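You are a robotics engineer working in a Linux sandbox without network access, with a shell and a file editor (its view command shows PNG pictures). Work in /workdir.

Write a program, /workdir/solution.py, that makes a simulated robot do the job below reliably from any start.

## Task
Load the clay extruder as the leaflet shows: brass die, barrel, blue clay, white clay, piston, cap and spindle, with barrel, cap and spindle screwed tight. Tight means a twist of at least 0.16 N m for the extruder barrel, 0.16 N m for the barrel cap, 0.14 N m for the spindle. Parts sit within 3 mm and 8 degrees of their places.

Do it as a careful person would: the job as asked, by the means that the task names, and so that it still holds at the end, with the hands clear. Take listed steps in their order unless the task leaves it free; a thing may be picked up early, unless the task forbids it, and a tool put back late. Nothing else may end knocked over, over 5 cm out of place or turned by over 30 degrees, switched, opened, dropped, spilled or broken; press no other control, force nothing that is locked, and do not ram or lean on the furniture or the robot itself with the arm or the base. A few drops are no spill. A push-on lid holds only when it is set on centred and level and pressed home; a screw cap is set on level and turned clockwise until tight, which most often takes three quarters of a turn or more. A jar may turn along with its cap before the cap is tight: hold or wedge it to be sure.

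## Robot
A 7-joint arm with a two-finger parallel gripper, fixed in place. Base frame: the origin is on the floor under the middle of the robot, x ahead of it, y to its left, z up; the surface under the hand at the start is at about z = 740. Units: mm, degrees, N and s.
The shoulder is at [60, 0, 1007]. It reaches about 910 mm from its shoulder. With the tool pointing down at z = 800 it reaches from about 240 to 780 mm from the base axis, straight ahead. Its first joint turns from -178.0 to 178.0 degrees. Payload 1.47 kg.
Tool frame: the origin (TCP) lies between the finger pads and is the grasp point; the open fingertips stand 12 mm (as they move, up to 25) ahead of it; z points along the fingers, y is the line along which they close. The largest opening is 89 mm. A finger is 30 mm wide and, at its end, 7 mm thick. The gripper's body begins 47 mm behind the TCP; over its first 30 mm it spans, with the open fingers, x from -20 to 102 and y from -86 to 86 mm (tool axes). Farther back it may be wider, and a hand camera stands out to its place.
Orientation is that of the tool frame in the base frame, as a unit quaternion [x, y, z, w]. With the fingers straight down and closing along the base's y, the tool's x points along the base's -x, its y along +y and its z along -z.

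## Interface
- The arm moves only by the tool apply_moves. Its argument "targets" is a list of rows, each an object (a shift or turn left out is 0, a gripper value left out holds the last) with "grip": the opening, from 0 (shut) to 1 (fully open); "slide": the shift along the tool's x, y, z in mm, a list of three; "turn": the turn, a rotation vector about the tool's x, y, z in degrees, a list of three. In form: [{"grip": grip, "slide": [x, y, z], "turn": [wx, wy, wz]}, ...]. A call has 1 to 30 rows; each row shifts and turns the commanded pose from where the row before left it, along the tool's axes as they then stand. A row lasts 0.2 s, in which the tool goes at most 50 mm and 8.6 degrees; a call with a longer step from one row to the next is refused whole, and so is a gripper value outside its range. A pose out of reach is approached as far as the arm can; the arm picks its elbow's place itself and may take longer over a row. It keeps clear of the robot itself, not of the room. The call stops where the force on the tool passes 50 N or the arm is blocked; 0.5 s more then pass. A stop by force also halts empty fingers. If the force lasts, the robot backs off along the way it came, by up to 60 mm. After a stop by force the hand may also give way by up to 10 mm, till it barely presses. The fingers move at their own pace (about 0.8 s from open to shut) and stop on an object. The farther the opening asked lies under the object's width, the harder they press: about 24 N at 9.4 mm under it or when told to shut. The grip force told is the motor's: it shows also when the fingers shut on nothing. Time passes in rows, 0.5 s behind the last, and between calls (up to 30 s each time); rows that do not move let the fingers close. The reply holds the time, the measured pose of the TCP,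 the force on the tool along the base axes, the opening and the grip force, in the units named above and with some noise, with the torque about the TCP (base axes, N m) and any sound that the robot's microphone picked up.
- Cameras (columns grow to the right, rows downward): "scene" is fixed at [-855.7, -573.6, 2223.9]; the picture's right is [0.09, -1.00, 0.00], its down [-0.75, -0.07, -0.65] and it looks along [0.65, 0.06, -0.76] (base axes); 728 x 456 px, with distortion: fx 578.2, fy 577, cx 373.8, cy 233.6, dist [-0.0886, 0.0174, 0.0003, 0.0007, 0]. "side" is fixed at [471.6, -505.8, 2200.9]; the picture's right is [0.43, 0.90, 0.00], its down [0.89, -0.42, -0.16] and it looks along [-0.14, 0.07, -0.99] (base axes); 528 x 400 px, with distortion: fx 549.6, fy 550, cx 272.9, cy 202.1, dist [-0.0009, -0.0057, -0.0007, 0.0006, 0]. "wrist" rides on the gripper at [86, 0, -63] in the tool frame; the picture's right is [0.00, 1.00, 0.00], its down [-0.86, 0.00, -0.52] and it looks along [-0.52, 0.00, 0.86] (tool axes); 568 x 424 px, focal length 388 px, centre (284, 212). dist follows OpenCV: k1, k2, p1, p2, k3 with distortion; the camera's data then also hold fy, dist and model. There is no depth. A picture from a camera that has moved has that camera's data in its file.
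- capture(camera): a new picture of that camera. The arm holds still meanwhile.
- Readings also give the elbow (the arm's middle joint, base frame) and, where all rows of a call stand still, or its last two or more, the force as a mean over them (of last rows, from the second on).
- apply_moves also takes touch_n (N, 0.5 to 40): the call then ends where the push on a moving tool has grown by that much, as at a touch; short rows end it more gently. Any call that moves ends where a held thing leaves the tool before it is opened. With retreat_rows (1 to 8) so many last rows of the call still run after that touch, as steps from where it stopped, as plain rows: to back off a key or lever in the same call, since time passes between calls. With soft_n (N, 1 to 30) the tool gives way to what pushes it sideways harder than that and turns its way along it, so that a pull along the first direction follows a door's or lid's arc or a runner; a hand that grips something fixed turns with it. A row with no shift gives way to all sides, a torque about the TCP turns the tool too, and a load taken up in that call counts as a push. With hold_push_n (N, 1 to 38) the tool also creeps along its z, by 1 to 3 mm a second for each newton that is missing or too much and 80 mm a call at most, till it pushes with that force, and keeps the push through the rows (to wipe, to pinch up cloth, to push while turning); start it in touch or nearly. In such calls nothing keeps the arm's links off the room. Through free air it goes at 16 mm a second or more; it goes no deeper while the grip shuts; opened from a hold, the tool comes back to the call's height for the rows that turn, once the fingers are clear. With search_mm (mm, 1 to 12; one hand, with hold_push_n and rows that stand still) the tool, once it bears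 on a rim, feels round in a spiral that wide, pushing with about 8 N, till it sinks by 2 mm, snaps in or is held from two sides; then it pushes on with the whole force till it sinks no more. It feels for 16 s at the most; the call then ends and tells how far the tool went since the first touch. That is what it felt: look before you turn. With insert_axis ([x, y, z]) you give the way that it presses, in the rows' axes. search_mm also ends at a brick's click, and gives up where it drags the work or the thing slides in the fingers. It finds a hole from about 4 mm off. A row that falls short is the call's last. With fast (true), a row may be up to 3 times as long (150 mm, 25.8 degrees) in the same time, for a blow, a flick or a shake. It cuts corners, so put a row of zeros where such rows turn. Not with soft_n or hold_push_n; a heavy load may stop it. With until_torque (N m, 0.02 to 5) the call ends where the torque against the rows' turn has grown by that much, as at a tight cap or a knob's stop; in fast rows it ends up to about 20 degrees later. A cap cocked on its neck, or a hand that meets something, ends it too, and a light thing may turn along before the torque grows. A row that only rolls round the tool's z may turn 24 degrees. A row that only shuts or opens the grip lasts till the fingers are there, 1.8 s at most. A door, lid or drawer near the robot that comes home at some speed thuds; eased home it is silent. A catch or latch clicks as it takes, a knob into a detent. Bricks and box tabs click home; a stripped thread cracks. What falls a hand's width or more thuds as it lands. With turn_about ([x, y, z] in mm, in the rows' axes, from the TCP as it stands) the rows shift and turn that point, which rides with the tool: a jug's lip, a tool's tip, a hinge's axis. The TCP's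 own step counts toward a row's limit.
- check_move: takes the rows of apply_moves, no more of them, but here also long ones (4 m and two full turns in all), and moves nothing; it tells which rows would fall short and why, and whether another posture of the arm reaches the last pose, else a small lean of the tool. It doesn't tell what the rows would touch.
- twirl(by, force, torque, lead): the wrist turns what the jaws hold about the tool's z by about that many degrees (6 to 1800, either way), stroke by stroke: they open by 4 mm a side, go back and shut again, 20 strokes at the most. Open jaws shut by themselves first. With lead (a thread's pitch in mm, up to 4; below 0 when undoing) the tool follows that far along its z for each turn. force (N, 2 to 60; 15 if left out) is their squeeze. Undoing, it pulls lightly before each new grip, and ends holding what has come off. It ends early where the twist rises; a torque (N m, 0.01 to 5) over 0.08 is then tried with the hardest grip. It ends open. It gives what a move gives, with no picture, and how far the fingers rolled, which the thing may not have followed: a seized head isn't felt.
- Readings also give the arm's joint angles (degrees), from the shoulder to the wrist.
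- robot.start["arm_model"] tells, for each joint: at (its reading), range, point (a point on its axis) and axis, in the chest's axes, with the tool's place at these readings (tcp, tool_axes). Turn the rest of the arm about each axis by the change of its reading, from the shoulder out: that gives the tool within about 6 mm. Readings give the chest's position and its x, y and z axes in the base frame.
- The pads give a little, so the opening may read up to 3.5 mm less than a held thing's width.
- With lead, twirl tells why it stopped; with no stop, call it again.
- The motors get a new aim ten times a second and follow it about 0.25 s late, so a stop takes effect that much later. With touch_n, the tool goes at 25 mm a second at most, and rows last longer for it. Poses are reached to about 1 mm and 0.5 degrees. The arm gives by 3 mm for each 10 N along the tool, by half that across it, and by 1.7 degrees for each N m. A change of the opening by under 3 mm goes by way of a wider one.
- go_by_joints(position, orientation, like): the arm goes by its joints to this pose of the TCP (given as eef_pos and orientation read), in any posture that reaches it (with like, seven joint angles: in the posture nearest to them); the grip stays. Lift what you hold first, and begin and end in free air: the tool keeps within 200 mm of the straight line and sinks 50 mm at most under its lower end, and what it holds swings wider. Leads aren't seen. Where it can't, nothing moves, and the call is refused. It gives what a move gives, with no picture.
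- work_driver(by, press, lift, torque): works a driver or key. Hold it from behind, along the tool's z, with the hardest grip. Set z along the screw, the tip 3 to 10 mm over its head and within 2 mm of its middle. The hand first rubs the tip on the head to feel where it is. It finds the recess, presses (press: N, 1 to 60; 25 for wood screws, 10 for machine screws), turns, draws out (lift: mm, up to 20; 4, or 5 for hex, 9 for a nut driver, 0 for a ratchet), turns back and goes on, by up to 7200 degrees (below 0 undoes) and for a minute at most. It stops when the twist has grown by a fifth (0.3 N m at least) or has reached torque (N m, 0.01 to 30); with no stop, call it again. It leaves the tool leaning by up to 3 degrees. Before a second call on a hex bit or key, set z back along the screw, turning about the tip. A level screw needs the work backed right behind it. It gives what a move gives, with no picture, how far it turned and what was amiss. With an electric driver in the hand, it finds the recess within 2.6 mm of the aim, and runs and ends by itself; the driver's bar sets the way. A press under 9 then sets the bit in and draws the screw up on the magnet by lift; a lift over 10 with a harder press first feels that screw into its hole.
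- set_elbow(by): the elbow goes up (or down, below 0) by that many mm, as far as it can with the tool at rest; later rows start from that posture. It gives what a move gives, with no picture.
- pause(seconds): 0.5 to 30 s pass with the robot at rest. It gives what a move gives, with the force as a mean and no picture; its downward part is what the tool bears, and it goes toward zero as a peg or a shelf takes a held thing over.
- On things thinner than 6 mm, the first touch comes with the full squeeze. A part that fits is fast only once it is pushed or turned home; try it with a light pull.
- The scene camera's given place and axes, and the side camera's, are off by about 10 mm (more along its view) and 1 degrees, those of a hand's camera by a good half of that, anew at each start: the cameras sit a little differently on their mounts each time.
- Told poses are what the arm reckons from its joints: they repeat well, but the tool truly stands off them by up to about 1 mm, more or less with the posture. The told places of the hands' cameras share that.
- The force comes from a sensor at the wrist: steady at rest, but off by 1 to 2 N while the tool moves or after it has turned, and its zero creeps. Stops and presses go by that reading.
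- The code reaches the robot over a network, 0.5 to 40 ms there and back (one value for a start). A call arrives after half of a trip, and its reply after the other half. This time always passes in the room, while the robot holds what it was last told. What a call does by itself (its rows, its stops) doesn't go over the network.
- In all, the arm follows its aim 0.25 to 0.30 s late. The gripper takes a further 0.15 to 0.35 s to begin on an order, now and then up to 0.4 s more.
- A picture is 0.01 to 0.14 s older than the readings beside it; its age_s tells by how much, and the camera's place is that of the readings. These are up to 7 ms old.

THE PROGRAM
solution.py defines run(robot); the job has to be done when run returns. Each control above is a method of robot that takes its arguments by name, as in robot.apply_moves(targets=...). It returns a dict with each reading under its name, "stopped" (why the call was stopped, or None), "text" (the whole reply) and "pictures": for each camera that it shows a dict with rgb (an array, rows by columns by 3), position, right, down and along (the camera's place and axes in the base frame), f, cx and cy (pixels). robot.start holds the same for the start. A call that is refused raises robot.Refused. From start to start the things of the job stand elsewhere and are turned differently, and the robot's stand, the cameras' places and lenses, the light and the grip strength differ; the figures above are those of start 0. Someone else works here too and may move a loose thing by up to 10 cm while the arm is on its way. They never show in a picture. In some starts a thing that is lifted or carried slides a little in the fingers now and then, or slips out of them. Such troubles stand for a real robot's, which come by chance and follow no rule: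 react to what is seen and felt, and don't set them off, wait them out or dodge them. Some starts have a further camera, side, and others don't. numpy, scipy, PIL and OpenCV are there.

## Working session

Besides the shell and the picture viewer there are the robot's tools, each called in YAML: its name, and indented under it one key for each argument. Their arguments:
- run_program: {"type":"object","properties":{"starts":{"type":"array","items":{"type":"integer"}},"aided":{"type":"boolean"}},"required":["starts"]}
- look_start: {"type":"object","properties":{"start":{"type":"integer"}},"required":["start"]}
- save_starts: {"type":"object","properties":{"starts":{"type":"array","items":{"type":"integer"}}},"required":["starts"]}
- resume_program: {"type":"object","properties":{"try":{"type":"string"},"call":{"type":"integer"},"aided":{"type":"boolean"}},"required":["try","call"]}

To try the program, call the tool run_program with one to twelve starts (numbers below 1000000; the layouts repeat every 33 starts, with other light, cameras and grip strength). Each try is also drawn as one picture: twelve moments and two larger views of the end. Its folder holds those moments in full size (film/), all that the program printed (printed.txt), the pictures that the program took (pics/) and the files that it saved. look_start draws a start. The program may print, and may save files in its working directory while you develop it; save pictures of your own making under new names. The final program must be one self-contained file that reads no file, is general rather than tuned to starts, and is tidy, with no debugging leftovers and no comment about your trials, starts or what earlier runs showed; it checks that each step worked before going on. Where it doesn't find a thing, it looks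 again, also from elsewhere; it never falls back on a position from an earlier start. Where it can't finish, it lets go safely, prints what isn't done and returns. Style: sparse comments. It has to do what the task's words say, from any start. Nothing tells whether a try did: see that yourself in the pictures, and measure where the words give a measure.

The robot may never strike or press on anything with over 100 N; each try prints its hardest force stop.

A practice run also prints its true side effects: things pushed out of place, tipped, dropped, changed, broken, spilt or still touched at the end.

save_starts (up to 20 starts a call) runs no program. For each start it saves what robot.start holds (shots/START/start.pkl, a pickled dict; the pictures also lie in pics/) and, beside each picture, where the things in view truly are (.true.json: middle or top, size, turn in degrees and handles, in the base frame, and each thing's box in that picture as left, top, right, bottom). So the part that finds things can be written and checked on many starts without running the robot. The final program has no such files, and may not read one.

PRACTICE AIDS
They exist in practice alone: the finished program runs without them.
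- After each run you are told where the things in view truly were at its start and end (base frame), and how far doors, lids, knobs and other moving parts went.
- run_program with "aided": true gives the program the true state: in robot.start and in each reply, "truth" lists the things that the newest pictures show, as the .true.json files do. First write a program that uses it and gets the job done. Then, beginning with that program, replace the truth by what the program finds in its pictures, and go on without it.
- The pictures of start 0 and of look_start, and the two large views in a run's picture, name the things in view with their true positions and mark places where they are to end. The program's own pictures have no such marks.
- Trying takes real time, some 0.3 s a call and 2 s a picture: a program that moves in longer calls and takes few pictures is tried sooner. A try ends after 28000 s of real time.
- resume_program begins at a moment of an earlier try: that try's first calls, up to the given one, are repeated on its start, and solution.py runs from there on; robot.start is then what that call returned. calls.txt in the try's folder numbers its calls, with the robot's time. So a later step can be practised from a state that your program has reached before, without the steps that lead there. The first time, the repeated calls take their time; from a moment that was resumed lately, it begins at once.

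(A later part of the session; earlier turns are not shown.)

```bash
cd /workdir && cat src/f_job.py; cat dev/dbg.py
```

```text
class Hold:
    """How a part sits in the fingers: its axis passes a point of the tool frame at a height on the part.

    Tilting the tool by `tilt` sets the part upright.
    """

    def __init__(self, part, tilt, height, point, width=None):
        self.part, self.tilt, self.height, self.width = part, wrap(tilt), height, width or part.width
        self.point = np.array(point, float)
        self.axis = np.array([np.sin(np.radians(tilt)), 0, -np.cos(np.radians(tilt))])
        self.across = np.cross(self.axis, [0, 1, 0])
        self.foot = self.point - height * self.axis

    def moved(self, shift, turn=0):
        return Hold(self.part, self.tilt + turn, self.height, self.point + shift, self.width)

    def protrusion(self):
        """How far the foot stands out beyond the fingers."""
        return min((np.array([x, 0, fingertip(self.width)]) - self.foot) @ self.axis for x in (-15, 15))

    def fit_to_insert(self):
        if self.part.name == 'spindle':
            return self.width == self.part.width and -85 < self.tilt < 0
        return abs(self.tilt) < 45 and self.protrusion() > self.part.hold - (2.5 if not self.part.pitch else 9)

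    def points(self):
        plane = np.array([self.across, [0, 1, 0]])
        rings = [self.foot + h * self.axis + circle(0, r + lobe, 8)[:, :2] @ plane for h, r, lobe in self.part.shape.rings]
        return np.vstack(rings + [hand_points(self.width)])


def standing_grasps(part):
    """Holds on a part that stands on either end, each with its cost and the attitudes that give it."""
    upright = part.axis[2] > 0
    for tilt in (0, 8, -8, 16, -16, 24, -24, 32, -32, 40) if upright else (60, -30):
        x = -np.clip(tilt / 3, -10, 10)
        rise = 5 * np.cos(np.radians(tilt)) + (15 - abs(x)) * abs(np.sin(np.radians(tilt)))
        height = part.hold + rise if upright else part.shape.length - 3 - rise
        hold = Hold(part, tilt if upright else tilt + 180, height, (x, 0, fingertip(part.width) - 5))
        yield hold, abs(tilt) / 10, [attitude(azimuth(part.foot) + turn, tilt) for turn in range(-170, 171, 10)]


def lying_grasps(part):
    """The same for a lying part. The spindle may be taken by its knob or by its rod."""
    def grasp(side, tilt, lean, height, width, x, back):
        R = attitude(bearing(part.axis) + 90 - 90 * side, tilt, lean)
        axis = R.T @ part.axis
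        return Hold(part, np.degrees(np.arctan2(axis[0], -axis[2])), height, (x, 0, fingertip(width) - back), width), R

    ways = []
    if part.name == 'spindle':
        for side in (-1, 1):
            ways += [(abs(tilt - 45) / 30 + abs(lean) / 10, side, tilt, lean, part.waist, part.width, 0, 8 if lean else 12)
                     for tilt in (45, 30, 15, 0, -15, -30) for lean in (0, 12, -12, 22, -22)]
            ways += [(3 + abs(lean) / 20, side, side * tilt, lean, 48, 10, 0, 10)
                     for tilt in (0, 15, 30) for lean in (0, 15, -15, 30, -30)]
    else:
        ways += [(abs(lean) / 10, side, tilt, lean, part.waist, part.width, -tilt / 8, 6)
                 for side, tilt in ((-1, 60), (1, -30)) for lean in (0, 10, -10)]
        ways += [(8, side, tilt, 0, part.waist, part.width, -tilt / 8, 6) for side in (-1, 1) for tilt in (0, 20, -20)]
    for cost, *way in ways:
        hold, R = grasp(*way)
        yield hold, cost, [R]


class Job:
    def __init__(self, robot):
        self.robot, self.arm = robot, Arm(robot)
        self.mount = np.zeros(6)
        self.parts = make_parts()
        self.die, self.barrel, self.spindle = self.parts[0], self.parts[1], self.parts[-1]
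        self.loaded, self.hold, self.room, self.boss = [], None, None, None

    # Moving

    def must(self, stopped):
        if stopped:
            raise Trouble(stopped)

    def soar(self, p, R):
        """A move high over everything on the table."""
        self.must(self.arm.follow(sweep(self.arm.p, self.arm.angles(), p, unwound(p, R), swing=True)))

    def route(self, p, R, opening=None):
        points = self.hold.points() if self.hold else hand_points(max(self.arm.gap, opening or 0))
        return self.room.route(self.arm, p, R, points, [self.hold.part] if self.hold else [])

    def travel(self, p, R, opening=None):
        self.must(self.arm.follow(self.route(p, R, opening), opening))

    def go_to_first(self, options, failure, opening=None):
        """Goes to the first pose of the first option (cost, poses, ...) that has a clear way, and returns the option."""
        for option in islice(options, 8):
            try:
                way = self.route(*option[1][0], opening)
            except Trouble:
                continue
            self.must(self.arm.follow(way, opening))
            return option
        raise Trouble(failure)

    def over(self, height):
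        return level(self.boss, TABLE + height)

    # Looking

    def look(self):
        return View(self.arm.picture(), self.mount, np.inf if self.hold else self.arm.gap)

    def look_down(self, direction, radius, height, tilt=31):
        R = attitude(direction, tilt)
        p = level(SHOULDER + radius * heading(direction), TABLE + height) - R @ CAMERA
        self.travel(p, R, OPEN) if self.room else self.soar(p, R)
        return self.look()

    def look_at(self, point, distance, tilts, yaw=None):
        """A picture with the point in its middle, from the best pose that is clear."""
        yaw = azimuth(point) if yaw is None else yaw
        options = []
        for i, tilt in enumerate(tilts):
            for turn in range(-165, 166, 15):
                R = attitude(yaw + turn, tilt)
                options.append((i + abs(turn) / 40, [(point - R @ (CAMERA + distance * GAZE), R)]))
        self.go_to_first(self.room.best(options, hand_points(OPEN)), 'there is no place to look from', OPEN)
        return self.look()

    def survey(self):
        direction, radius = azimuth(self.boss), np.linalg.norm((self.boss - SHOULDER)[:2])
        step = np.degrees(185 / radius)
        return ([self.look_down(direction + k * step, np.clip(radius - 20, 470, 600), 470) for k in (2, 1, 0, -1, -2)]
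                + [self.look_down(direction + k * step, np.clip(radius + 70, 560, 660), 490, 47)
                   for k in (-2.1, -1.3, -0.4, 0.4, 1.3, 2.1)])

    def find_boss(self):
        self.must(self.arm.shift(level(self.arm.p, max(self.arm.p[2], TABLE + 360)), opening=OPEN))
        start = azimuth(self.arm.p)
        for radius in (540, 620, 460):
            for turn in (0, -30, 30, 60, -60, -90, 90):
                view = self.look_down(np.clip(start + turn, -160, 160), radius, 490)
                self.boss, score = spot_boss(view)
                if score > 0.6:
                    return view
        raise Trouble('the stand is not to be seen')

    def prepare(self):
        """Finds the stand, calibrates the camera on its boss, and maps the table."""
        views = [self.find_boss()]
        direction = azimuth(self.boss)
        for turn, tilt, aside in ((-140, 10, 40), (-70, 31, -50), (70, 31, 50), (140, 10, -40)):
            R = attitude(direction + turn, tilt)
            p, gaze = self.boss + aside * R[:, 1] - R @ CAMERA, R @ GAZE
            self.soar(p + gaze * (TABLE + 325 - p[2]) / gaze[2], R)
            views.append(self.look())
        self.boss, sights = calibrate(views, self.mount, self.boss)
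        if sights < 3:
            raise Trouble('the camera could not be calibrated')
        stand = find_stand(views, self.boss)
        views += self.survey()
        table, depth = find_table(views[5:], stand)
        self.room = Room(stand, table, depth, self.parts)
        self.room.easel = find_easel(views[5:], table, depth)
        self.find_all(views)
        dbg_room(self)  #D
        views = views[:5] + [self.look_at(self.boss, 165, [0], direction + turn) for turn in (120, -120, 0)]
        self.boss, _ = calibrate(views, self.mount, self.boss)
        log('calibrated', self.mount, self.boss)  #D

    def rests(self, part):
        """The ways in which a part is looked for: the height of its foot, and whether it lies."""
        if part is self.spindle:
            return [(TABLE + 23, True)]
        return [(TABLE + 22, False), (TABLE, False)] if part is self.die else [(TABLE, False)]

    def find(self, part, views, around=None, reach=130):
        """Sets where the part is, if the views show it on the table."""
        room = self.room
        grid = (Grid(room.table.world([room.depth / 2 - 20, 0, 0]), (room.depth / 2 + 20, 620), 3.5, room.table.yaw)
                if around is None else Grid(around, reach, 2.5))
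        low = np.dstack([grid.xy, np.full(grid.xy.shape[:2], TABLE + 25)])
        gaps = room.gaps(low, [part])[1:]
        free = gaps.min(0) > 5 if part is not self.die else np.min(room.fixed_gaps(low), 0) > 5
        free &= np.linalg.norm(grid.xy - self.boss[:2], axis=-1) > 25
        bare = (gaps.min(0) > 10) & (room.table.local(low)[..., 0] > 0)
        found = [f for rest, lying in self.rests(part) for f in spot(part, views, grid, bare, free, rest, lying)]
        found.sort(key=lambda f: -f[0])
        log('find', part.name, [(round(float(s), 2), f.round(1)) for s, f, a in found[:3]])  #D
        if not found or found[0][0] < 0.18:
            return False
        _, part.foot, part.axis = found[0]
        near = nearest_views(views, part.point(part.face[0]))
        if part is self.spindle and box_gap(level(part.point(78), TABLE + 4), room.stand, (31, -59, 0), (84, 59, 8)) < 0:
            part.foot, part.axis, _ = fit_lying(part, near, part.point(78) + 8 * UP, span(bearing(part.axis), 8, 4))
        if part is self.die and part.foot[2] > TABLE + 10 and (room.rack is None or abs(room.rack.local(part.foot)[1]) > 4
                                                              or abs(room.rack.local(part.foot)[0] % 50 - 25) > 4):
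            room.rack = find_rack(near, part.foot)
            holes = room.rack.world(np.pad(along_x([-75, -25, 25, 75]), ((0, 0), (0, 1))))
            room.other_dies = [hole for hole in holes if np.linalg.norm((hole - part.foot)[:2]) > 25]
        dbg_part(part)  #D
        return True

    def confirm(self, part):
        """Measures the part's place from close by; False if it is not there."""
        view = self.look()
        if part.lies():
            foot, axis, edges = fit_lying(part, [view], part.point(part.face[0]), span(bearing(part.axis), 6, 3))
        else:
            axis, (foot, edges) = part.axis, part.shape.locate([view], part.foot, part.axis, 8)
        log('confirm', part.name, '%.2f' % edges, foot - part.foot)  #D
        if edges > 0.2:
            part.foot, part.axis = foot, axis
        dbg_part(part)  #D
        return edges > 0.2

    def find_all(self, views):
        loose = [self.parts[i] for i in (0, 2, 4, 3, 5, 1, 6) if self.parts[i] not in self.loaded]
        for part in loose:
            part.foot = None
        for part in loose:
            self.find(part, views)

    def search(self, part, near):
        """Looks for a part round a place, then all over the table."""
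        part.foot = None
        if near is not None:
            near = level(near, TABLE + 30)
            views = [self.look_at(near, 380, [31, 45, 15], azimuth(near) + turn) for turn in (-60, 60, 0)]
            if self.find(part, views, near, 200):
                return
        self.find_all(self.survey())
        if part.foot is None:
            raise Trouble('it is not to be seen')

    # Picking up and putting down

    def insertions(self, hold):
        """The poses from which a held part can be put in, best first."""
        options = []
        for turn in range(-170, 171, 10):
            R = attitude(azimuth(self.boss) + turn, hold.tilt)
            p = self.over(hold.part.mouth + 28) - R @ hold.foot
            low = p - (28 + min(hold.part.entry, 5)) * UP + (0 if hold.part.pitch else 17) * UP
            options.append((abs(turn) / 200, [(p, R), (low, R), (low - 60 * R[:, 2], R)]))
        return self.room.best(options, hand_points(hold.width + 16), [hold.part])

    def grasps(self, part):
        """The grasps that are clear, best first, as (cost, poses, hold, opening)."""
        groups, after = {}, {}
        for hold, cost, attitudes in (lying_grasps if part.lies() else standing_grasps)(part):
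            key = round(hold.tilt), hold.fit_to_insert()
            if key not in after:
                insertion = next(self.insertions(hold), None) if key[1] else None
                after[key] = insertion[0] if insertion else 5
            for R in attitudes:
                p = part.foot - R @ hold.foot
                poses = [(p - back * R[:, 2], R) for back in (70, 45, 25, 10, 0)] + [(p + 30 * UP, R)]
                for play, extra in ((16, 0), (8, 1.2)):
                    total = cost + after[key] + extra + abs(wrap(angles(R)[0] - azimuth(p))) / 300
                    groups.setdefault(hold.width + play, []).append((total, poses, hold, hold.width + play))
        return merge(*[self.room.best(options, hand_points(opening), [part]) for opening, options in groups.items()],
                     key=lambda option: option[0])

    def reach_in(self, p, R):
        """Brings the open fingers along their length to a grasp."""
        arm = self.arm
        near = p - min(45, (p - arm.p) @ R[:, 2]) * R[:, 2]
        arm.follow([(near, R)] * 2 + [(p + t * (near - p), R) for t in (0.5, 0.25, 0.1, 0)], touch_n=6)
        if np.linalg.norm(arm.p - p) > 3:
            arm.shift(arm.p - 50 * R[:, 2])
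            raise Trouble('the fingers met something')

    def pick(self, part):
        arm = self.arm
        for _ in range(4):
            expected, axis = part.foot, part.axis
            grasps = self.grasps(part)
            best = next(grasps, None)
            if best is None:
                raise Trouble('there is no room to grasp it')
            _, poses, hold, opening = self.go_to_first(chain([best], grasps), 'there is no way to it', best[3])
            log('plan', part.name, '%.1f' % _, angles(poses[0][1]).round(), 'theta %.0f' % hold.tilt, opening)  #D
            if abs(arm.gap - opening) > 3:
                arm.grip(opening)
            if self.confirm(part):
                break
            self.search(part, expected)
        else:
            raise Trouble('it does not stay where it was seen')
        R = poses[0][1]
        if part.lies():
            R = attitude(*(angles(R) + [np.clip(wrap(bearing(part.axis) - bearing(axis)), -7, 7), 0, 0]))
        self.reach_in(part.foot - R @ hold.foot, R)
        arm.grip(0)
        self.hold = hold.moved((arm.R.T @ (part.point(hold.height) - arm.p) - hold.point) * [1, 0, 1])
        self.check_grip()
        dbg_hold(self)  #D
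        self.see_offset()
        self.must(arm.shift(arm.p + 30 * UP, step=10))
        self.check_grip()

    def holds(self):
        return self.hold is not None and -7 < self.arm.gap - self.hold.width < 3

    def check_grip(self):
        if not self.holds():
            raise Trouble('it is not in the fingers')

    def release(self):
        arm = self.arm
        arm.grip(arm.gap + 16)
        self.hold = None
        self.must(arm.shift(arm.p - 60 * arm.R[:, 2], step=15))

    def put_down(self):
        """Sets the held part on a free spot: upright if the hold allows that, else lying with its foot outward."""
        arm, room, hold, part = self.arm, self.room, self.hold, self.hold.part
        upright = part is not self.spindle and -42 < hold.tilt < 65
        tilt = hold.tilt if upright else hold.tilt - 90 * np.sign(hold.tilt)
        spots = room.table.world([(x, y, 20) for x in np.arange(80, room.depth - 150, 40) for y in np.arange(-400, 401, 40)])
        hands = spots + 110 * (UP - square_to(spots - SHOULDER, UP))
        options = []
        for place, space in zip(spots, room.gaps(np.array([spots, hands]), [part])[1:].min((0, 1))):
            radius = np.linalg.norm((place - SHOULDER)[:2])
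            for turn in range(-150, 151, 30) if space > 50 and 380 < radius < 680 else ():
                R = attitude(azimuth(place) + turn, tilt)
                p = level(place - R @ hold.point, TABLE + 8 - (hold.points() @ R[2]).min())
                astray = turn if upright else wrap(bearing(-R @ hold.axis) - azimuth(place))
                cost = abs(astray) / 60 + abs(radius - 520) / 150 + np.linalg.norm(p - arm.p) / 500 - min(space, 130) / 30
                options.append((cost, [(p + 25 * UP, R), (p, R), (p - 60 * R[:, 2], R)]))
        _, poses = self.go_to_first(room.best(options, hold.points(), [part]), 'there is no place to put it down')
        self.check_grip()
        arm.shift(poses[1][0] - 14 * UP, step=2.5, touch_n=3)
        foot, axis = arm.p + arm.R @ hold.foot, arm.R @ hold.axis
        part.foot, part.axis = (level(foot, TABLE), UP) if upright else (level(foot, TABLE + girth(part)), unit(level(axis, 0)))
        log('put down', part.name, part.foot, part.axis)  #D
        self.release()

    # Putting in

    def fit_hold(self, view, holds, shifts, blur):
        """For each hold and shift in the tool frame, how well the view shows the part there."""
        p, R = self.arm.p, self.arm.R
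        return np.array([hold.part.shape.score([view], p + R @ hold.foot, R @ hold.axis, shifts @ R.T, blur) for hold in holds])

    def see_offset(self):
        """Measures where the fingers have closed on a part that still rests on its support."""
        steps = np.array([(a, b) for a in np.arange(-4, 4.1, 0.2) for b in np.arange(-0.9, 1, 0.3)])
        shifts = steps @ [unit(np.cross([0, 1, 0], self.arm.R[2])), [0, 1, 0]]
        scores = self.fit_hold(self.look(), [self.hold], shifts, 0.7)[0] - 0.006 * steps[:, 0] ** 2
        log('see_offset', self.hold.part.name, shifts[scores.argmax()], '%.2f' % scores.max())  #D
        self.hold = self.hold.moved(shifts[scores.argmax()] * [1, 0, 1])
        dbg_hold(self)  #D

    def see_slide(self):
        """Measures how far the part has slid and swung in the fingers."""
        view, hold = self.look(), self.hold
        directions = np.array([-hold.axis, hold.across, [0, 1, 0]])
        weights = np.array([0.001, 0.002, 0.004, 0.004] if hold.part is self.spindle else [0.004, 0.002, 0.02, 0.004])

        def misfit(x):
            return weights @ np.abs(x) - self.fit_hold(view, [hold.moved(0, x[0])], x[None, 1:] @ directions, 0.7)[0, 0]

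        turns = np.arange(-36, 37, 3.0)
        steps = np.array([(a, b, 0) for a in np.arange(-6, 18, 0.6) for b in np.arange(-8, 8.1, 1.0)])
        scores = self.fit_hold(view, [hold.moved(0, turn) for turn in turns], steps @ directions, 2.0)
        scores -= weights[0] * np.abs(turns)[:, None] + np.abs(steps) @ weights[1:]
        i, j = np.unravel_index(scores.argmax(), scores.shape)
        best = min((minimize(misfit, x, method='Nelder-Mead', options={
            'initial_simplex': np.vstack([x, x + np.diag([1.5, 0.6, 0.5, 0.4])]), 'xatol': 0.05, 'fatol': 1e-3})
            for x in (np.zeros(4), np.append(turns[i], steps[j]))), key=lambda result: result.fun)
        log('see_slide', hold.part.name, best.x, 'score %.2f' % -best.fun, 'null %.2f' % -misfit(np.zeros(4)))  #D
        self.hold = hold.moved(best.x[1:3] @ directions[:2], best.x[0])
        dbg_hold(self)  #D

    def depth(self):
        return TABLE + self.hold.part.mouth - (self.arm.p + self.arm.R @ self.hold.foot)[2]

    def insert(self, part):
        arm = self.arm
        for _ in range(3):
            tilt = self.hold.tilt
            _, poses = self.go_to_first(self.insertions(self.hold), 'there is no room to put it in')
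            self.check_grip()
            self.see_slide()
            if not self.hold.fit_to_insert():
                raise Trouble('it has slid in the fingers')
            if abs(self.hold.tilt - tilt) < 6:
                break
        R = attitude(angles(poses[0][1])[0], self.hold.tilt)
        rim = self.over(part.mouth) - R @ self.hold.foot
        above = rim + (16 if part is self.barrel else 8) * UP
        self.must(arm.shift(above, R, step=8))
        arm.settle(above, R)
        dbg_hold(self)  #D
        wanted = part.entry if part.pitch else min(part.entry, self.hold.protrusion())
        arm.shift(rim - (wanted + 4) * UP, R, step=2, touch_n=4)
        log('touch', part.name, 'depth %.1f of %.1f' % (self.depth(), wanted))  #D
        dbg_hold(self)  #D
        if self.holds() and self.depth() < wanted - (1.5 if part.pitch else 2.5):
            arm.read(self.robot.apply_moves(targets=[{}] * 5, hold_push_n=7, search_mm=4, insert_axis=(-arm.R[2]).tolist()))
            log('searched', part.name, 'depth %.1f' % self.depth())  #D
            dbg_hold(self)  #D
        self.check_grip()
        if self.depth() < wanted - 2.5:
            raise Trouble('it does not go in')
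        part.foot, part.axis = self.over(part.mouth - min(self.depth(), part.entry)), UP

    def take_from_above(self, part, height, play):
        """Sets the open fingers round a part on the extruder's axis, with their tips at that height on it."""
        hold = Hold(part, 0, height, (0, 0, fingertip(part.width)))
        options = []
        for turn in range(-90, 91, 15):
            R = attitude(azimuth(self.boss) + turn)
            p = part.foot - R @ hold.foot
            options.append((abs(turn) / 200, [(p + 60 * UP, R), (p + 20 * UP, R)]))
        opening = part.width + play
        _, poses = self.go_to_first(self.room.best(options, hand_points(opening), [part]), 'it is out of reach', opening)
        R = poses[0][1]
        self.reach_in(part.foot - R @ hold.foot, R)
        self.arm.settle(part.foot - R @ hold.foot, R)
        return hold

    def screw(self, part):
        arm = self.arm
        if self.hold and (abs(self.hold.tilt) > 3 or abs(self.hold.foot[0]) > 2.5):
            self.release()
        if self.hold is None:
            self.take_from_above(part, part.hold - (8 if part is self.spindle else 0), 18)
        self.hold, start = None, arm.p[2]
        for _ in range(5):
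            stopped = arm.read(self.robot.twirl(by=1800, torque=part.torque, lead=part.pitch))
            log('twirl', arm.reply['fingers rolled'], arm.reply['strokes'], 'down %.1f' % (start - arm.p[2]), stopped)  #D
            if stopped:
                break
        part.foot = part.foot + (arm.p[2] - start) * UP
        self.must(arm.shift(arm.p + 60 * UP, step=15))
        if 'twist' not in (stopped or ''):
            raise Trouble('it does not get tight')

    def seen_height(self, part):
        """The height of the part's foot if a picture shows it upright on the extruder's axis, else None."""
        sunk = part.entry > part.shape.length
        view = self.look_at(self.over(max(part.mouth, part.seat + part.face[0])), 175, [31] if sunk else [0, 15])
        if sunk:
            centre = self.over(part.seat + part.face[0])
            centre, score = Shape([(-0.1, 0, part.face[1])]).locate([view], centre, UP, 2)
            face, table = (np.median(tones(view.sample(view.pixel(ring))), 0)
                           for ring in (circle(centre, 9, 24), circle(self.over(0), 130, 60)))
            log('sunk', part.name, 'score %.2f' % score, (face - table).round(2).tolist(), centre - self.boss)  #D
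            return part.seat
        side = np.array([unit(level(view.axes[:, 0], 0)), UP])
        foot, score = part.shape.locate([view], self.over((part.seat + part.mouth) / 2), UP, 16, side * [[0.15], [1]])
        log('in place', part.name, 'seat %+.1f' % (foot[2] - TABLE - part.seat), 'score %.2f' % score)  #D
        return part.seat

    def bring(self, part):
        """Takes the part in a hold in which it can be put in, laying it down in between if need be."""
        for _ in range(4):
            self.pick(part)
            if self.hold.fit_to_insert() and next(self.insertions(self.hold), None):
                return
            self.put_down()
        raise Trouble('it cannot be held so that it goes in')

    def load(self, part):
        near = None
        for _ in range(6):
            try:
                if self.holds():
                    self.must(self.arm.shift(self.arm.p + 25 * UP, step=8))
                    self.put_down()
                if part.foot is None:
                    self.search(part, near)
                self.bring(part)
                self.insert(part)
                self.screw(part) if part.pitch else self.release()
                part.foot = self.over(part.seat)
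                self.seen_height(part)
                self.loaded.append(part)
                dbg_part(part)  #D
                return
            except (Trouble, self.robot.Refused) as trouble:
                failure = trouble
                log('TROUBLE', part.name, trouble)  #D
                if not self.holds():
                    near = self.arm.p if self.hold or part.foot is None else part.foot
                    if self.hold:
                        self.release()
                    part.foot = None
        raise Trouble(failure)


def run(robot):
    job = Job(robot)
    job.prepare()
    for part in job.parts:
        job.load(part)

import pickle, time
np.set_printoptions(suppress=True, precision=1, linewidth=250)
DBG = {'truth': {}, 'n': 0, 'pics': [], 'calls': 0}
TNAME = {'barrel': 'extruder barrel', 'blue clay': 'blue clay slug', 'white clay': 'white clay slug', 'cap': 'barrel cap'}
LEN = {'brass die': 24, 'barrel': 105, 'blue clay': 27, 'white clay': 27, 'piston': 22, 'cap': 30, 'spindle': 88}
def log(*a):
    with open('log.txt', 'a') as f: f.write(' '.join(map(str, a)).replace('array', '').replace('np.float64', '') + '\n')
def dbg_reply(arm, rep):
    DBG['calls'] += 1
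    extra = [k for k in rep if 'short' in k or 'reach' in k or 'sound' in k or 'heard' in k or 'went' in k]
    log('   . #%d t%.0f' % (DBG['calls'] - 1, rep['clock']), arm.p, angles(arm.R), 'F', np.array(rep['ft_force']), 'gap', arm.gap, 'j', np.round(rep['joint angles']).astype(int), ('STOP ' + rep['stopped'][:110]) if rep['stopped'] else '', {k: rep[k] for k in extra} or '', 'OUTOFREACH' if 'out of reach' in rep['text'] else '')
    for t in rep.get('truth', []): DBG['truth'][t['name']] = t
def dbg_picture(arm, rep):
    DBG['calls'] += 1
    for t in rep.get('truth', []): DBG['truth'][t['name']] = t
    DBG['n'] += 1
    log('   . #%d picture %d' % (DBG['calls'] - 1, DBG['n']))
    pic = dict(rep['pictures']['wrist']); pic['rgb'] = cv2.imencode('.png', pic['rgb'])[1]
    with open('pics.pkl', 'ab') as f: pickle.dump(dict(n=DBG['n'], pic=pic, truth=rep.get('truth'), p=arm.p, R=arm.R, gap=arm.gap, mount=DBG['job'].mount.copy(), boss=DBG['job'].boss, hold=DBG['job'].hold and (DBG['job'].hold.part.name, DBG['job'].hold.tilt, DBG['job'].hold.height, DBG['job'].hold.point)), f)
def dbg_truth(part):
    return DBG['truth'].get(TNAME.get(part.name, part.name))
def dbg_part(part):
    t = dbg_truth(part)
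    if t: log('  TRUE', part.name, t['centre'], 'tilt', t['tilt'], 'yaw', t['yaw'], 'err', part.point(LEN[part.name] / 2) - t['centre'], '%.1f' % wrap(bearing(part.axis) + 90 - t['yaw']) if abs(part.axis[2]) < .5 else '')
def dbg_hold(job):
    if not DBG['truth']: return
    rep = job.robot.capture(camera='wrist'); DBG['calls'] += 1
    for t in rep.get('truth', []): DBG['truth'][t['name']] = t
    h = job.hold; t = dbg_truth(h.part); c = job.arm.p + job.arm.R @ (h.foot + h.axis * LEN[h.part.name] / 2)
    log('  HOLD', h.part.name, t['centre'], 'tilt', t['tilt'], 'mine %.1f' % np.degrees(np.arccos(np.clip((job.arm.R @ h.axis)[2], -1, 1))), 'err(tool)', job.arm.R.T @ (c - t['centre']), 'off axis', (np.array(t['centre']) - job.boss)[:2])
def dbg_room(job):
    r = job.room; L = DBG['truth'].get('leaflet')
    log('room', r.stand.yaw, r.table.yaw, r.table.local(job.boss), r.depth, 'easel', r.easel and (r.table.local(r.easel.origin), r.easel.yaw), (r.easel.world([96.5, 0, 0]) - L['centre'])[:2] if L and r.easel else '', 'rack', r.rack and (r.rack.origin, r.rack.yaw), DBG['truth'].get('die rack', {}).get('centre'))
_init = Job.__init__
def _new(self, robot):
    DBG['job'] = self; _init(self, robot)
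Job.__init__ = _new
```

```bash
cd /workdir && cat dev/t16.py dev/t11.py dev/lg.sh dev/h.py dev/pk.py; ls runs | tail -20; dev/lg.sh 018_start0 'TROUBLE|see_|touch|searched|twirl|sunk|in place|put down|confirm|HOLD|plan' 170 | head -90
```

```text
exec(open('/workdir/dev/h.py').read())
TN={'barrel': 'extruder barrel', 'blue clay': 'blue clay slug', 'white clay': 'white clay slug', 'cap': 'barrel cap'}
LEN = {'brass die': 24, 'barrel': 105, 'blue clay': 27, 'white clay': 27, 'piston': 22, 'cap': 30, 'spindle': 88}
D={p.name:p for p in make_parts()}
def cases(pat):
    for d in sorted(glob.glob('/workdir/runs/'+pat)):
        P,b=runviews(os.path.basename(d)); first=None
        for n,r in P.items():
            if not r['hold']: first=None; continue
            part=D[r['hold'][0]]; t=[t for t in r['truth'] or [] if t['name']==TN.get(part.name,part.name)]
            if first is None: first=r; hold=Hold(part,*r['hold'][1:]); continue
            if not t: continue
            e=r['R'].T@(t[0]['centre']-r['p'])-(hold.foot+hold.axis*LEN[part.name]/2)
            yield os.path.basename(d),n,first,r,hold,np.array([-e@hold.axis,e@hold.across,t[0]['tilt']])
if __name__=='__main__':
  for d,n,first,r,hold,true in cases(sys.argv[1]):
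    v=r['view']; S=np.arange(-3,36,0.25); out=''
    for blur in (2.0,1.2):
        steps=np.array([(a,b) for a in S for b in (-0.6,0,0.6)])
        sc=hold.part.shape.score([v],r['p']+r['R']@hold.foot,r['R']@hold.axis,steps@[-hold.axis,[0,1,0]]@r['R'].T,blur).reshape(-1,3).max(1)
        i=sc.argmax(); out+=' | %5.1f %.2f second %.2f'%(S[i],sc[i],sc[np.abs(S-S[i])>3].max())
    print(d,n,'%-10s th %3.0f'%(hold.part.name,hold.tilt),true.round(1),out)
exec(open('/workdir/dev/h.py').read())
NAMES=['brass die','extruder barrel','blue clay slug','white clay slug','piston','barrel cap','spindle']
class Fake: pass
def teleport(self,poses,opening=None,**k):
    self.p,self.R=poses[-1]; self.aim=poses[-1]; self.reply={'joint angles':[0]*6+[posture(self.p[None],self.R[None])[2][0]]}
    if opening: self.gap=opening
    self.top=max(q[2] for q,_ in poses); self.n=len(poses)
Arm.follow=teleport; Arm.grip=lambda s,o: setattr(s,'gap',o or job.want)
Job.confirm=lambda s,p: True; Job.see_offset=Job.see_slide=Job.check_grip=lambda s: None
for k in map(int,sys.argv[1:]):
    d='/workdir/runs/015_start%d'%k
    V,b,T=survey(d); r=Fake(); r.start=pickle.load(open('/workdir/shots/%d/start.pkl'%k,'rb')); job=Job(r); job.boss=b
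    st=find_stand(V[:5],b); job.room=Room(st,Frame(st.world([-200,0,0]),st.yaw),564,job.parts); L=T['leaflet']; job.room.easel=Frame(np.array(L['centre'])-96.5*heading(L['yaw']+90),L['yaw']+90)
    R_=T['die rack']; job.room.rack=Frame(R_['centre'],R_['yaw']); job.room.other_dies=[level(T[n]['centre'],740) for n in('steel die','black die')]
    for p,n,l in zip(job.parts,NAMES,(24,105,27,27,22,30,88)):
        p.axis=-heading(T[n]['yaw']+90) if n=='spindle' else UP; p.foot=np.array(T[n]['centre'])-l/2*p.axis
        if n!='spindle': p.foot[2]=762 if n=='brass die' else 740
    print('---',k); job.arm.follow([(job.over(260),attitude(azimuth(b)))])
    for p in job.parts:
        t0=time.time(); job.want=p.width; out=[]; log=lambda *a: out.append(' '.join(map(str,a)))
        try:
            job.bring(p); _,poses=job.go_to_first(job.insertions(job.hold),'no insertion'); out.append('insert %s top %.0f'%(angles(poses[0][1])-[azimuth(b),0,0],job.arm.top))
            p.foot,p.axis=job.over(p.seat),UP; job.release()
            if p.pitch: job.take_from_above(p,p.hold,18); job.arm.shift(job.arm.p+60*UP)
            job.look=lambda: None; job.look_at(job.over(max(p.mouth,p.seat+p.face[0])),175,[31] if p.entry>p.shape.length else [0,15])
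            if p.name=='spindle' or 'theta 0' not in out[0] or len(out)>2: print('  ',' | '.join(out),'%.1fs'%(time.time()-t0))
        except Trouble as e: print('   TROUBLE',p.name,e,out); job.hold=None
        p.foot,p.axis=job.over(p.seat),UP
#!/bin/bash
# usage: lg.sh run [pattern]
for d in $(ls -d /workdir/runs/$1_start* | sort -t t -k3 -n); do echo "== $(basename $d) $(grep '^   \. #.* t[0-9]' $d/log.txt | tail -1 | awk '{print $2,$3}')"; grep -v '^   \. ' $d/log.txt | sed -n '/^calibrated/,$p' | grep -E "${2:-.}" | cut -c1-${3:-170}; done
import glob,pickle,sys,os,time
for f in sorted(glob.glob('/workdir/src/[a-f]_*.py')): exec(compile(open(f).read(),f,'exec'))
np.set_printoptions(suppress=True,precision=2,linewidth=200)
def survey(d):
    saved,boss=pickle.load(open(d+'/survey.pkl','rb')); mount=np.zeros(6)
    V=[View(r['pictures']['wrist'],mount) for t,r in saved]
    if not os.path.exists(d+'/cal.npy'):
        b,n=calibrate(V,mount,boss); np.save(d+'/cal.npy',np.append(mount,b))
    x=np.load(d+'/cal.npy'); mount[:]=x[:6]
    for v in V: v.update()
    T={t['name']:t for _,r in saved for t in r['truth']}
    return V,x[6:],T
def dirs(pat='015'): return sorted(glob.glob('/workdir/runs/%s_start*'%pat),key=lambda d:int(d.split('start')[1]))
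def wrist(f,mount,gap=OPEN): return View(pickle.load(open(f,"rb"))["pictures"]["wrist"],mount,gap)
M0=np.array([7.5,4.8,-3.3,0.1,0.27,0.0])
sys.path.insert(0,'/workdir/dev'); import pk
def runviews(d):
    P=pk.load(d); mount=P[max(P)]['mount'].copy()
    for r in P.values(): r['view']=View(r['pic'],mount,np.inf if r['hold'] else r['gap'])
    return P,P[max(P)]['boss']
def log(*a): print(*a)
def dbg_part(*a): pass
dbg_room=dbg_hold=dbg_reply=dbg_part
import pickle, cv2, numpy as np
def load(d):
    out=[]
    with open(f'/workdir/runs/{d}/pics.pkl','rb') as f:
        while True:
            try: r=pickle.load(f)
            except EOFError: break
            r['pic']['rgb']=cv2.imdecode(r['pic']['rgb'],1); out.append(r)
    return {r['n']:r for r in out}
def sheet(ims,cols=3,scale=1.0,name='/workdir/pics/v.png'):
    ims=[cv2.resize(np.clip(i,0,255).astype(np.uint8),None,fx=scale,fy=scale,interpolation=cv2.INTER_AREA if scale<1 else cv2.INTER_CUBIC) for i in ims]
    h=max(i.shape[0] for i in ims); w=max(i.shape[1] for i in ims)
    rows=(len(ims)+cols-1)//cols; S=np.zeros((rows*h,cols*w,3),np.uint8)
    for k,i in enumerate(ims): S[k//cols*h:k//cols*h+i.shape[0],k%cols*w:k%cols*w+i.shape[1]]=i
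    cv2.imwrite(name,S[...,::-1])
if __name__=='__main__':
    import sys
    cols,scale=int(sys.argv[1]),float(sys.argv[2]); ims=[]
    for a in sys.argv[3:]:
        d,ns=a.split(':'); P=load(d)
        ims+=[P[int(n)]['pic']['rgb'] for n in ns.split(',')]
    sheet(ims,cols,scale)
015_start1
015_start14
015_start2
015_start21
015_start23
015_start27
015_start3
015_start32
015_start5
015_start6
015_start7
016_start0
016_start3
017_start0
017_start3
018_start0
018_start1
018_start21
018_start3
019_start3ls: cannot access '/workdir/runs/018_start0_start*': No such file or directory
```

```bash
cd /workdir && dev/lg.sh 018 'TROUBLE|see_|touch|searched|twirl|sunk|in place|put down|confirm|HOLD|plan' 150 | head -84; ls runs/018_start0
```

```text
== 018_start0 #186 t571
plan brass die 2.3 [61. -0.  0.] theta 0 52
confirm brass die 0.45 [1.  0.6 0. ]
  HOLD brass die [544.0, -169.0, 774.0] tilt 0 mine 0.1 err(tool) [-1.   0.3  0. ] off axis [237.7 202.8]
see_offset brass die [-0.8 -0.6  0. ] 0.36
  HOLD brass die [544.0, -169.0, 774.0] tilt 0 mine 0.1 err(tool) [-1.8  0.3  0. ] off axis [237.7 202.8]
see_slide brass die [-0.4  1.2  0.4  0.6] score 0.33 null 0.09
  HOLD brass die [307.0, -373.0, 854.0] tilt 0 mine 0.3 err(tool) [-0.5  0.5  0.7] off axis [ 0.7 -1.2]
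  HOLD brass die [307.0, -373.0, 835.0] tilt 0 mine 0.3 err(tool) [-1.1  0.2  0.8] off axis [ 0.7 -1.2]
touch brass die depth 15.0 of 14.0
  HOLD brass die [307.0, -372.0, 812.0] tilt 0 mine 0.3 err(tool) [-1.2  0.1  1. ] off axis [ 0.7 -0.2]
in place brass die seat -0.8 score 0.38
plan barrel 0.4 [-44.  -0.   0.] theta 0 57
confirm barrel 0.44 [0.8 0.  0. ]
  HOLD barrel [538.0, -467.0, 793.0] tilt 0 mine 0.1 err(tool) [-0.5  0.7  0.5] off axis [231.7 -95.2]
see_offset barrel [-0.2  0.6  0. ] 0.35
  HOLD barrel [538.0, -467.0, 793.0] tilt 0 mine 0.1 err(tool) [-0.7  0.7  0.5] off axis [231.7 -95.2]
see_slide barrel [-0.5 -0.3  0.2  0.9] score 0.34 null 0.21
  HOLD barrel [306.0, -373.0, 895.0] tilt 0 mine 0.2 err(tool) [-0.4 -0.6  0.1] off axis [-0.3 -1.2]
  HOLD barrel [307.0, -373.0, 882.0] tilt 0 mine 0.2 err(tool) [-0.9  0.4 -0.5] off axis [ 0.7 -1.2]
touch barrel depth 0.0 of 5.0
  HOLD barrel [306.0, -372.0, 866.0] tilt 1 mine 0.2 err(tool) [ 0.5  0.3 -0.5] off axis [-0.3 -0.2]
searched barrel depth 4.7
  HOLD barrel [308.0, -371.0, 862.0] tilt 0 mine 0.5 err(tool) [-0.5  0.8  0.2] off axis [1.7 0.8]
twirl 1050.0 7 down 7.6 None
twirl 11.0 2 down 7.5 the twist at the wrist rose to the torque asked for
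in place barrel seat -0.7 score 0.44
plan blue clay 0.8 [-122.   -0.    0.] theta 0 47
confirm blue clay 0.62 [ 0.2 -1.5  0. ]
  HOLD blue clay [147.0, -578.0, 754.0] tilt 0 mine 0.1 err(tool) [0.9 0.5 0.5] off axis [-159.3 -206.2]
see_offset blue clay [-0. -0.  0.] 0.39
  HOLD blue clay [147.0, -578.0, 754.0] tilt 0 mine 0.1 err(tool) [0.9 0.5 0.5] off axis [-159.3 -206.2]
see_slide blue clay [-0.2 -0.1 -0.7  1.1] score 0.33 null 0.13
  HOLD blue clay [306.0, -370.0, 946.0] tilt 0 mine 0.2 err(tool) [ 0.5 -0.   0.1] off axis [-0.3  1.8]
  HOLD blue clay [306.0, -372.0, 926.0] tilt 0 mine 0.2 err(tool) [ 0.5 -0.  -0.2] off axis [-0.3 -0.2]
touch blue clay depth 9.4 of 9.8
  HOLD blue clay [307.0, -372.0, 909.0] tilt 0 mine 0.2 err(tool) [-0.4  0.4 -0.1] off axis [ 0.7 -0.2]
sunk blue clay score 0.46 [-0.7799999713897705, 0.1599999964237213, -0.4399999976158142] [ 0.3  2.  36.4]
plan white clay 3.6 [-134.   -8.    0.] theta -8 47
confirm white clay 0.47 [ 0.2 -0.3  0. ]
  HOLD white clay [263.0, -419.0, 753.0] tilt 0 mine 0.1 err(tool) [ 1.7 -0.3 -0.8] off axis [-43.3 -47.2]
see_offset white clay [-0.6 -0.   0.1] 0.30
  HOLD white clay [263.0, -419.0, 753.0] tilt 0 mine 0.1 err(tool) [ 1.1 -0.3 -0.7] off axis [-43.3 -47.2]
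see_slide white clay [-0.6 -0.6 -0.3  1. ] score 0.38 null 0.11
  HOLD white clay [306.0, -371.0, 946.0] tilt 0 mine 0.7 err(tool) [ 0.4 -0.3 -0.6] off axis [-0.3  0.8]
  HOLD white clay [306.0, -372.0, 926.0] tilt 0 mine 0.3 err(tool) [ 0.3 -0.3 -0.9] off axis [-0.3 -0.2]
touch white clay depth 9.0 of 9.2
  HOLD white clay [307.0, -372.0, 909.0] tilt 0 mine 0.3 err(tool) [ 0.8  0.6 -0.6] off axis [ 0.7 -0.2]
sunk white clay score 0.51 [-0.2199999988079071, 0.029999999329447746, -0.10999999940395355] [ 1.3 -0.8 63.4]
plan piston 0.6 [-23.  -0.   0.] theta 0 48
confirm piston 0.44 [ 0.1 -0.3  0. ]
  HOLD piston [652.0, -252.0, 751.0] tilt 0 mine 0.2 err(tool) [-1.5  0.9 -0. ] off axis [345.7 119.8]
see_offset piston [1.  0.6 0. ] 0.32
  HOLD piston [652.0, -252.0, 751.0] tilt 0 mine 0.2 err(tool) [-0.5  0.9 -0. ] off axis [345.7 119.8]
see_slide piston [ 3.2 -0.5  1.6  0.8] score 0.35 null 0.24
  HOLD piston [307.0, -372.0, 944.0] tilt 0 mine 3.3 err(tool) [ 1.4  0.5 -0.5] off axis [ 0.7 -0.2]
  HOLD piston [306.0, -371.0, 923.0] tilt 3 mine 0.2 err(tool) [ 1.1 -0.4 -0.8] off axis [-0.3  0.8]
touch piston depth 9.5 of 9.3
  HOLD piston [307.0, -371.0, 906.0] tilt 3 mine 0.4 err(tool) [ 0.9  0.3 -0.5] off axis [0.7 0.8]
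sunk piston score 0.48 [0.09000000357627869, -0.28999999165534973, 0.38999998569488525] [ 0.2 -0.  85.4]
plan cap 2.6 [62. -0.  0.] theta 0 68
confirm cap 0.47 [ 0.3 -0.3  0. ]
  HOLD cap [295.0, -258.0, 755.0] tilt 0 mine 0.1 err(tool) [-1.2 -0.3  0. ] off axis [-11.3 113.8]
see_offset cap [-0.6 -0.6  0. ] 0.26
  HOLD cap [295.0, -258.0, 755.0] tilt 0 mine 0.1 err(tool) [-1.8 -0.3  0. ] off axis [-11.3 113.8]
see_slide cap [-0.6 -1.   1.1  0.6] score 0.28 null 0.20
  HOLD cap [308.0, -373.0, 949.0] tilt 0 mine 0.7 err(tool) [-0.2  0.5 -0.7] off axis [ 1.7 -1.2]
  HOLD cap [307.0, -372.0, 928.0] tilt 0 mine 0.3 err(tool) [-0.7  0.3 -0.5] off axis [ 0.7 -0.2]
touch cap depth -1.3 of 5.0
  HOLD cap [307.0, -372.0, 920.0] tilt 0 mine 0.4 err(tool) [-0.2  0.1 -1.3] off axis [ 0.7 -0.2]
searched cap depth 4.3
  HOLD cap [308.0, -371.0, 915.0] tilt 0 mine 0.5 err(tool) [ 0.6  0.8 -0.7] off axis [1.7 0.8]
twirl 1050.0 7 down 8.0 None
twirl 21.0 2 down 7.8 the twist at the wrist rose to the torque asked for
in place cap seat +0.5 score 0.46
plan spindle 2.4 [-132.   30.    0.] theta -60 67
confirm spindle 0.34 [1.1 1.1 0. ]
  HOLD spindle [361.0, -171.0, 763.0] tilt 90 mine 90.0 err(tool) [-0.6 -0.1 -0.4] off axis [ 54.7 200.8]
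see_offset spindle [-0.2 -0.  -0.1] 0.26
  HOLD spindle [361.0, -171.0, 763.0] tilt 90 mine 90.0 err(tool) [-0.8 -0.1 -0.5] off axis [ 54.7 200.8]
see_slide spindle [ 0.5 -0.2  0.   0.6] score 0.23 null 0.17
  HOLD spindle [306.0, -372.0, 991.0] tilt 0 mine 0.3 err(tool) [-1.6 -0.2 -1.2] off axis [-0.3 -0.2]
  HOLD spindle [306.0, -372.0, 971.0] tilt 1 mine 0.2 err(tool) [-1.4 -0.4 -1.3] off axis [-0.3 -0.2]
touch spindle depth 1.9 of 4.0
calls.txt
film
film.png
log.txt
pics
pics.pkl
printed.txt
solution.py
```

```bash
cd /workdir && grep '^   \. #.* t[0-9]' runs/018_start21/log.txt | sed -E 's/F \[.*gap/gap/' | cut -c6-150 | awk 'NR%2==0' | head -50; echo; grep '^   \. #.* t[0-9]' runs/018_start3/log.txt | sed -E 's/F \[.*gap/gap/' | cut -c6-150 | awk 'NR%5==0' | head -40
```

```text
#1 t2 [ 433.3  290.6 1099. ] [180.  -0.   0.] gap 88.7 j [  37   -1    1   96    0   85 -142]   
#4 t12 [ 470.8  404.4 1064.4] [-95.1   9.8  -0.3] gap 88.7 j [ 33  32  25  58 -18 101 148]   
#8 t20 [ 577.   437.3 1065.3] [114.9  30.9  -0.3] gap 88.7 j [ 10  48  46  46  -3  85 -73]   
#12 t25 [ 174.4  543.9 1112.7] [78.4 30.9 -0.1] gap 88.7 j [ 26 -12  48 113  14  44 -10]   
#16 t28 [ 456.4  393.8 1110.7] [44.7 30.9  0.4] gap 88.7 j [ 10  -8  33 113   8  43  -5]   
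#20 t31 [ 607.3  112.2 1111.6] [11.6 31.3  0.1] gap 88.7 j [ -5  -8  16 113   4  43  -2]   
#24 t34 [ 654.5  255.5 1123.7] [23.1 46.9 -0.2] gap 88.7 j [  2   4  22 109  -4  21   3]   
#28 t38 [ 463.   505.7 1124.6] [51.8 47.   0.1] gap 88.7 j [ 17   4  35 109  -4  21   3]   
#32 t41 [ 175.7  636.4 1124. ] [79.5 47.1 -0.2] gap 88.7 j [ 33   5  48 109  -9  21   6]   
#36 t79 [511.5 451.  891.7] [-67.3  -0.2  -0.1] gap 88.7 j [ 42  37   4  77  -2  66 114]   
#39 t84 [511.3 450.2 892.1] [45.2  0.2 -0.2] gap 88.7 j [ 28  39  25  78 -17  67   9]   
#43 t92 [410.8 747.5 805.9] [95.1 39.7 -0.1] gap 52.0 j [ 43  76  42  50 -21  31 -35]   
#48 t95 [410.1 747.2 835.1] [95.1 39.6 -0. ] gap 35.6 j [ 42  73  42  51 -21  33 -34]   
#52 t100 [512.9 444.6 910.4] [104.8  40.   -0.2] gap 35.6 j [-18  51  68 101 -14  39 -64]   
#54 t109 [420.3 366.6 784.3] [-15.2  42.2   0.2] gap 35.6 j [-93 -27 148 126 -59  31 126] STOP stopped in row 14: the force on the tool changed b
#56 t112 [381.4 376.3 828.5] [-15.2  42.2   0.2] gap 52.0 j [-87 -18 148 129 -55  40 124]   
#59 t121 [426.7 366.  780.2] [94.8 -0.  -0.3] gap 52.0 j [-108  -28  152  117   20   39  -64]   
#64 t124 [427.  365.5 810.5] [94.8 -0.  -0.3] gap 35.6 j [-106  -24  150  116   18   43  -62]   
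#68 t129 [513.6 451.2 906.9] [44.9 -0.3 -0. ] gap 35.6 j [-111  -42  143   74   26   72  -14]   
#70 t136 [143.5 643.9 780.8] [82.5  3.   0.3] gap 35.6 j [-76 -50 151  82  28  52 -16] STOP stopped in row 14: the force on the tool changed by a
#72 t139 [143.1 640.3 840.1] [82.6  3.1  0.3] gap 51.7 j [-74 -44 147  82  27  58 -15]   
#75 t145 [143.  647.2 780.2] [82.6  0.2 -0.1] gap 51.7 j [-76 -53 149  77  29  58 -15]   
#80 t148 [142.7 647.3 810.5] [82.6  0.2 -0.1] gap 35.6 j [-77 -50 149  76  26  61 -14]   
#84 t153 [514.2 451.7 908.1] [45.  -0.2  0.1] gap 35.6 j [-107  -45  136   73   31   74  -16]   
#86 t160 [143.7 645.5 780.8] [82.6  3.1  0. ] gap 35.6 j [-76 -50 150  82  28  52 -16] STOP stopped in row 14: the force on the tool changed by a
#88 t163 [143.6 642.4 840.6] [82.6  3.1  0. ] gap 51.7 j [-74 -45 147  82  27  58 -15]   
#91 t168 [144.7 645.6 779.3] [82.6 -0.2 -0.3] gap 51.7 j [-76 -53 149  77  29  59 -15]   
#96 t171 [144.3 646.  809.2] [82.6 -0.2 -0.3] gap 35.3 j [-77 -50 149  76  26  61 -14]   
#100 t176 [510.8 447.9 860.7] [45.1  3.2  0.2] gap 35.3 j [-104  -44  136   84   33   62  -19]   
#103 t180 [511.2 447.8 843. ] [44.6  3.1  0.2] gap 35.3 j [-104  -46  137   85   35   60  -19] STOP stopped in row 12: the force on the tool chan
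#107 t188 [512.6 449.7 866.6] [44.6  2.8 -0.2] gap 35.3 j [-103  -45  135   82   34   64  -18]   
#109 t193 [424.7 362.7 781.9] [44.9  3.3 -0. ] gap 35.3 j [-91 -32 134 120  37  39 -25] STOP stopped in row 14: the force on the tool changed by 
#111 t196 [422.1 359.9 842. ] [44.9  3.3 -0. ] gap 51.7 j [-84 -25 126 120  29  45 -20]   
#114 t203 [424.2 363.8 780.1] [94.8 -0.2  0.1] gap 51.7 j [-97 -32 140 117  30  42 -70]   
#119 t206 [424.2 364.1 810.8] [94.8 -0.2  0.1] gap 35.6 j [-94 -28 137 116  27  46 -68]   
#123 t211 [512.2 448.2 907.4] [44.7 -0.   0. ] gap 35.6 j [-104  -46  131   75   34   74  -18]   
#125 t218 [143.8 644.8 780.8] [82.6  2.7  0.1] gap 35.6 j [-72 -52 145  81  34  55 -18] STOP stopped in row 14: the force on the tool changed by 
#127 t220 [143.2 641.9 840.2] [82.7  2.8  0.1] gap 51.7 j [-70 -47 142  81  32  60 -17]   
#130 t226 [144.8 648.1 779.9] [82.6  0.1 -0.2] gap 51.7 j [-74 -55 144  76  34  60 -17]   
#135 t230 [144.8 647.8 810.3] [82.7  0.1 -0.2] gap 35.6 j [-73 -52 142  75  33  63 -17]   

#6 t9 [  78.2 -498.6 1131.1] [-88.1  30.8  -0. ] gap 88.8 j [-94 -19   5 121   2  47  -2]   
#16 t28 [ 468.4 -253.9 1110.3] [-32.   31.    0.2] gap 88.8 j [-106  -46   53  123   53   63  -37]   
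#26 t36 [-165.3 -554.4 1124.4] [-112.2   47.1    0.2] gap 88.8 j [-152   -8   39  120   12   20   -9]   
#36 t44 [ 578.4 -297.9 1124.4] [-30.   47.2  -0.2] gap 88.8 j [-99 -15  66 118  33  23 -24]   
#45 t89 [ 472.  -336.7  871.8] [40.5 -0.1  0. ] gap 52.0 j [-81  25  46 110 -22  55 -65]   
#56 t101 [ 236.4 -511.9  861.7] [-70.7   2.6   0.1] gap 36.0 j [-91  20  22 112 -10  48   6]   
#63 t108 [ 236.1 -507.8  901.2] [-71.2   2.7   0.1] gap 52.0 j [-91  16  21 110  -7  53   5]   
#73 t118 [  73.9 -467.   862.4] [-88.4   0.2  -0.1] gap 41.6 j [-102    8   14  126   -3   46    2]   
#83 t135 [ 236.8 -512.1  926.4] [-71.3   0.7  -0. ] gap 41.6 j [-89  16  20 105  -6  60   5]   
#88 t146 [ 435.6 -143.7  902.2] [-21.2  -0.    0.2] gap 58.0 j [-63 -11  41 137   9  52  -7]   
#99 t158 [ 236.6 -511.5  919.9] [-70.7   0.1  -0.2] gap 41.6 j [-87  16  18 105  -6  59   4]   
#107 t176 [ 433.7 -144.9  832.1] [-21.1   0.4   0.3] gap 41.2 j [-62   0  41 142   1  38  -1] STOP stopped in row 15: the force on the tool chang
#113 t185 [ 433.7 -143.4  830.9] [-21.2  -0.1   0.1] gap 41.2 j [-60   0  39 142   0  38   0]   
#125 t200 [ 237.  -511.8  900.5] [-71.4   0.7  -0. ] gap 41.2 j [-84  17  14 107  -5  56   4] STOP stopped in row 5: it sank and bears again, or 
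#132 t288 [  33.4 -542.9  844.5] [-92.8   0.1  -0.1] gap 47.2 j [-61  26 -35 109  19  51 -13]   
#142 t304 [ -17.6 -528.7  774.1] [-98.4  -0.2  -0. ] gap 46.8 j [  38  -40 -132  111  -40   48   26]   
#154 t311 [ 237.8 -513.1  946.1] [-71.   -4.2   0.2] gap 30.8 j [  59  -33 -116   95  -30   76   20]   
#161 t320 [ 206.6 -485.3  982.6] [-41.2  30.7  -0.1] gap 88.8 j [  3 -37 -76 132 -33  35 -14]   
#171 t339 [ 238.9 -512.6  970.4] [-11.1 -15.9   0.1] gap 31.2 j [  66  -42 -108   84  -48   96  -30]   
#180 t348 [ 206.7 -484.7  982.1] [-40.6  31.   -0.3] gap 88.4 j [  6 -46 -77 131 -45  40  -6]   
#190 t360 [ 236.9 -511.9  967.3] [-71.   -0.   -0.2] gap 32.0 j [  55  -27 -115   99  -25   71   17]   
#199 t369 [ 205.7 -484.4  982.3] [-40.9  31.3   0.2] gap 88.8 j [  0 -33 -74 133 -25  32 -20]   
#209 t382 [ 235.7 -511.1  957.8] [-70.9   0.1   0.1] gap 51.6 j [  64  -21 -128  101  -18   67   12]   
#219 t475 [ 236.9 -512.4  919.8] [-65.7  -0.3   0.3] gap 64.8 j [  49  -45 -101  101  -46   75   24] STOP the twist at the wrist rose to the torq
#226 t484 [ 176.6 -561.5  896.6] [-140.3   13.5    0.9] gap 66.8 j [  55  -34 -119  103  -48   62   95]   
#234 t500 [ 123.3 -610.6 1051.5] [-147.8   31.1   -0.3] gap 88.8 j [  66  -27 -126   83  -54   81   94]   
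#243 t515 [ 176.7 -561.5  896.6] [-139.5   13.5    0.8] gap 66.8 j [  60  -30 -125  104  -44   60   92]   
#251 t530 [ 123.  -608.4 1051.9] [-147.5   31.1    0.2] gap 88.8 j [  70  -24 -134   85  -49   77   92]   
#260 t545 [ 178.4 -560.1  897. ] [-139.5   13.5    1. ] gap 66.8 j [  62  -28 -129  105  -41   58   91]   
```

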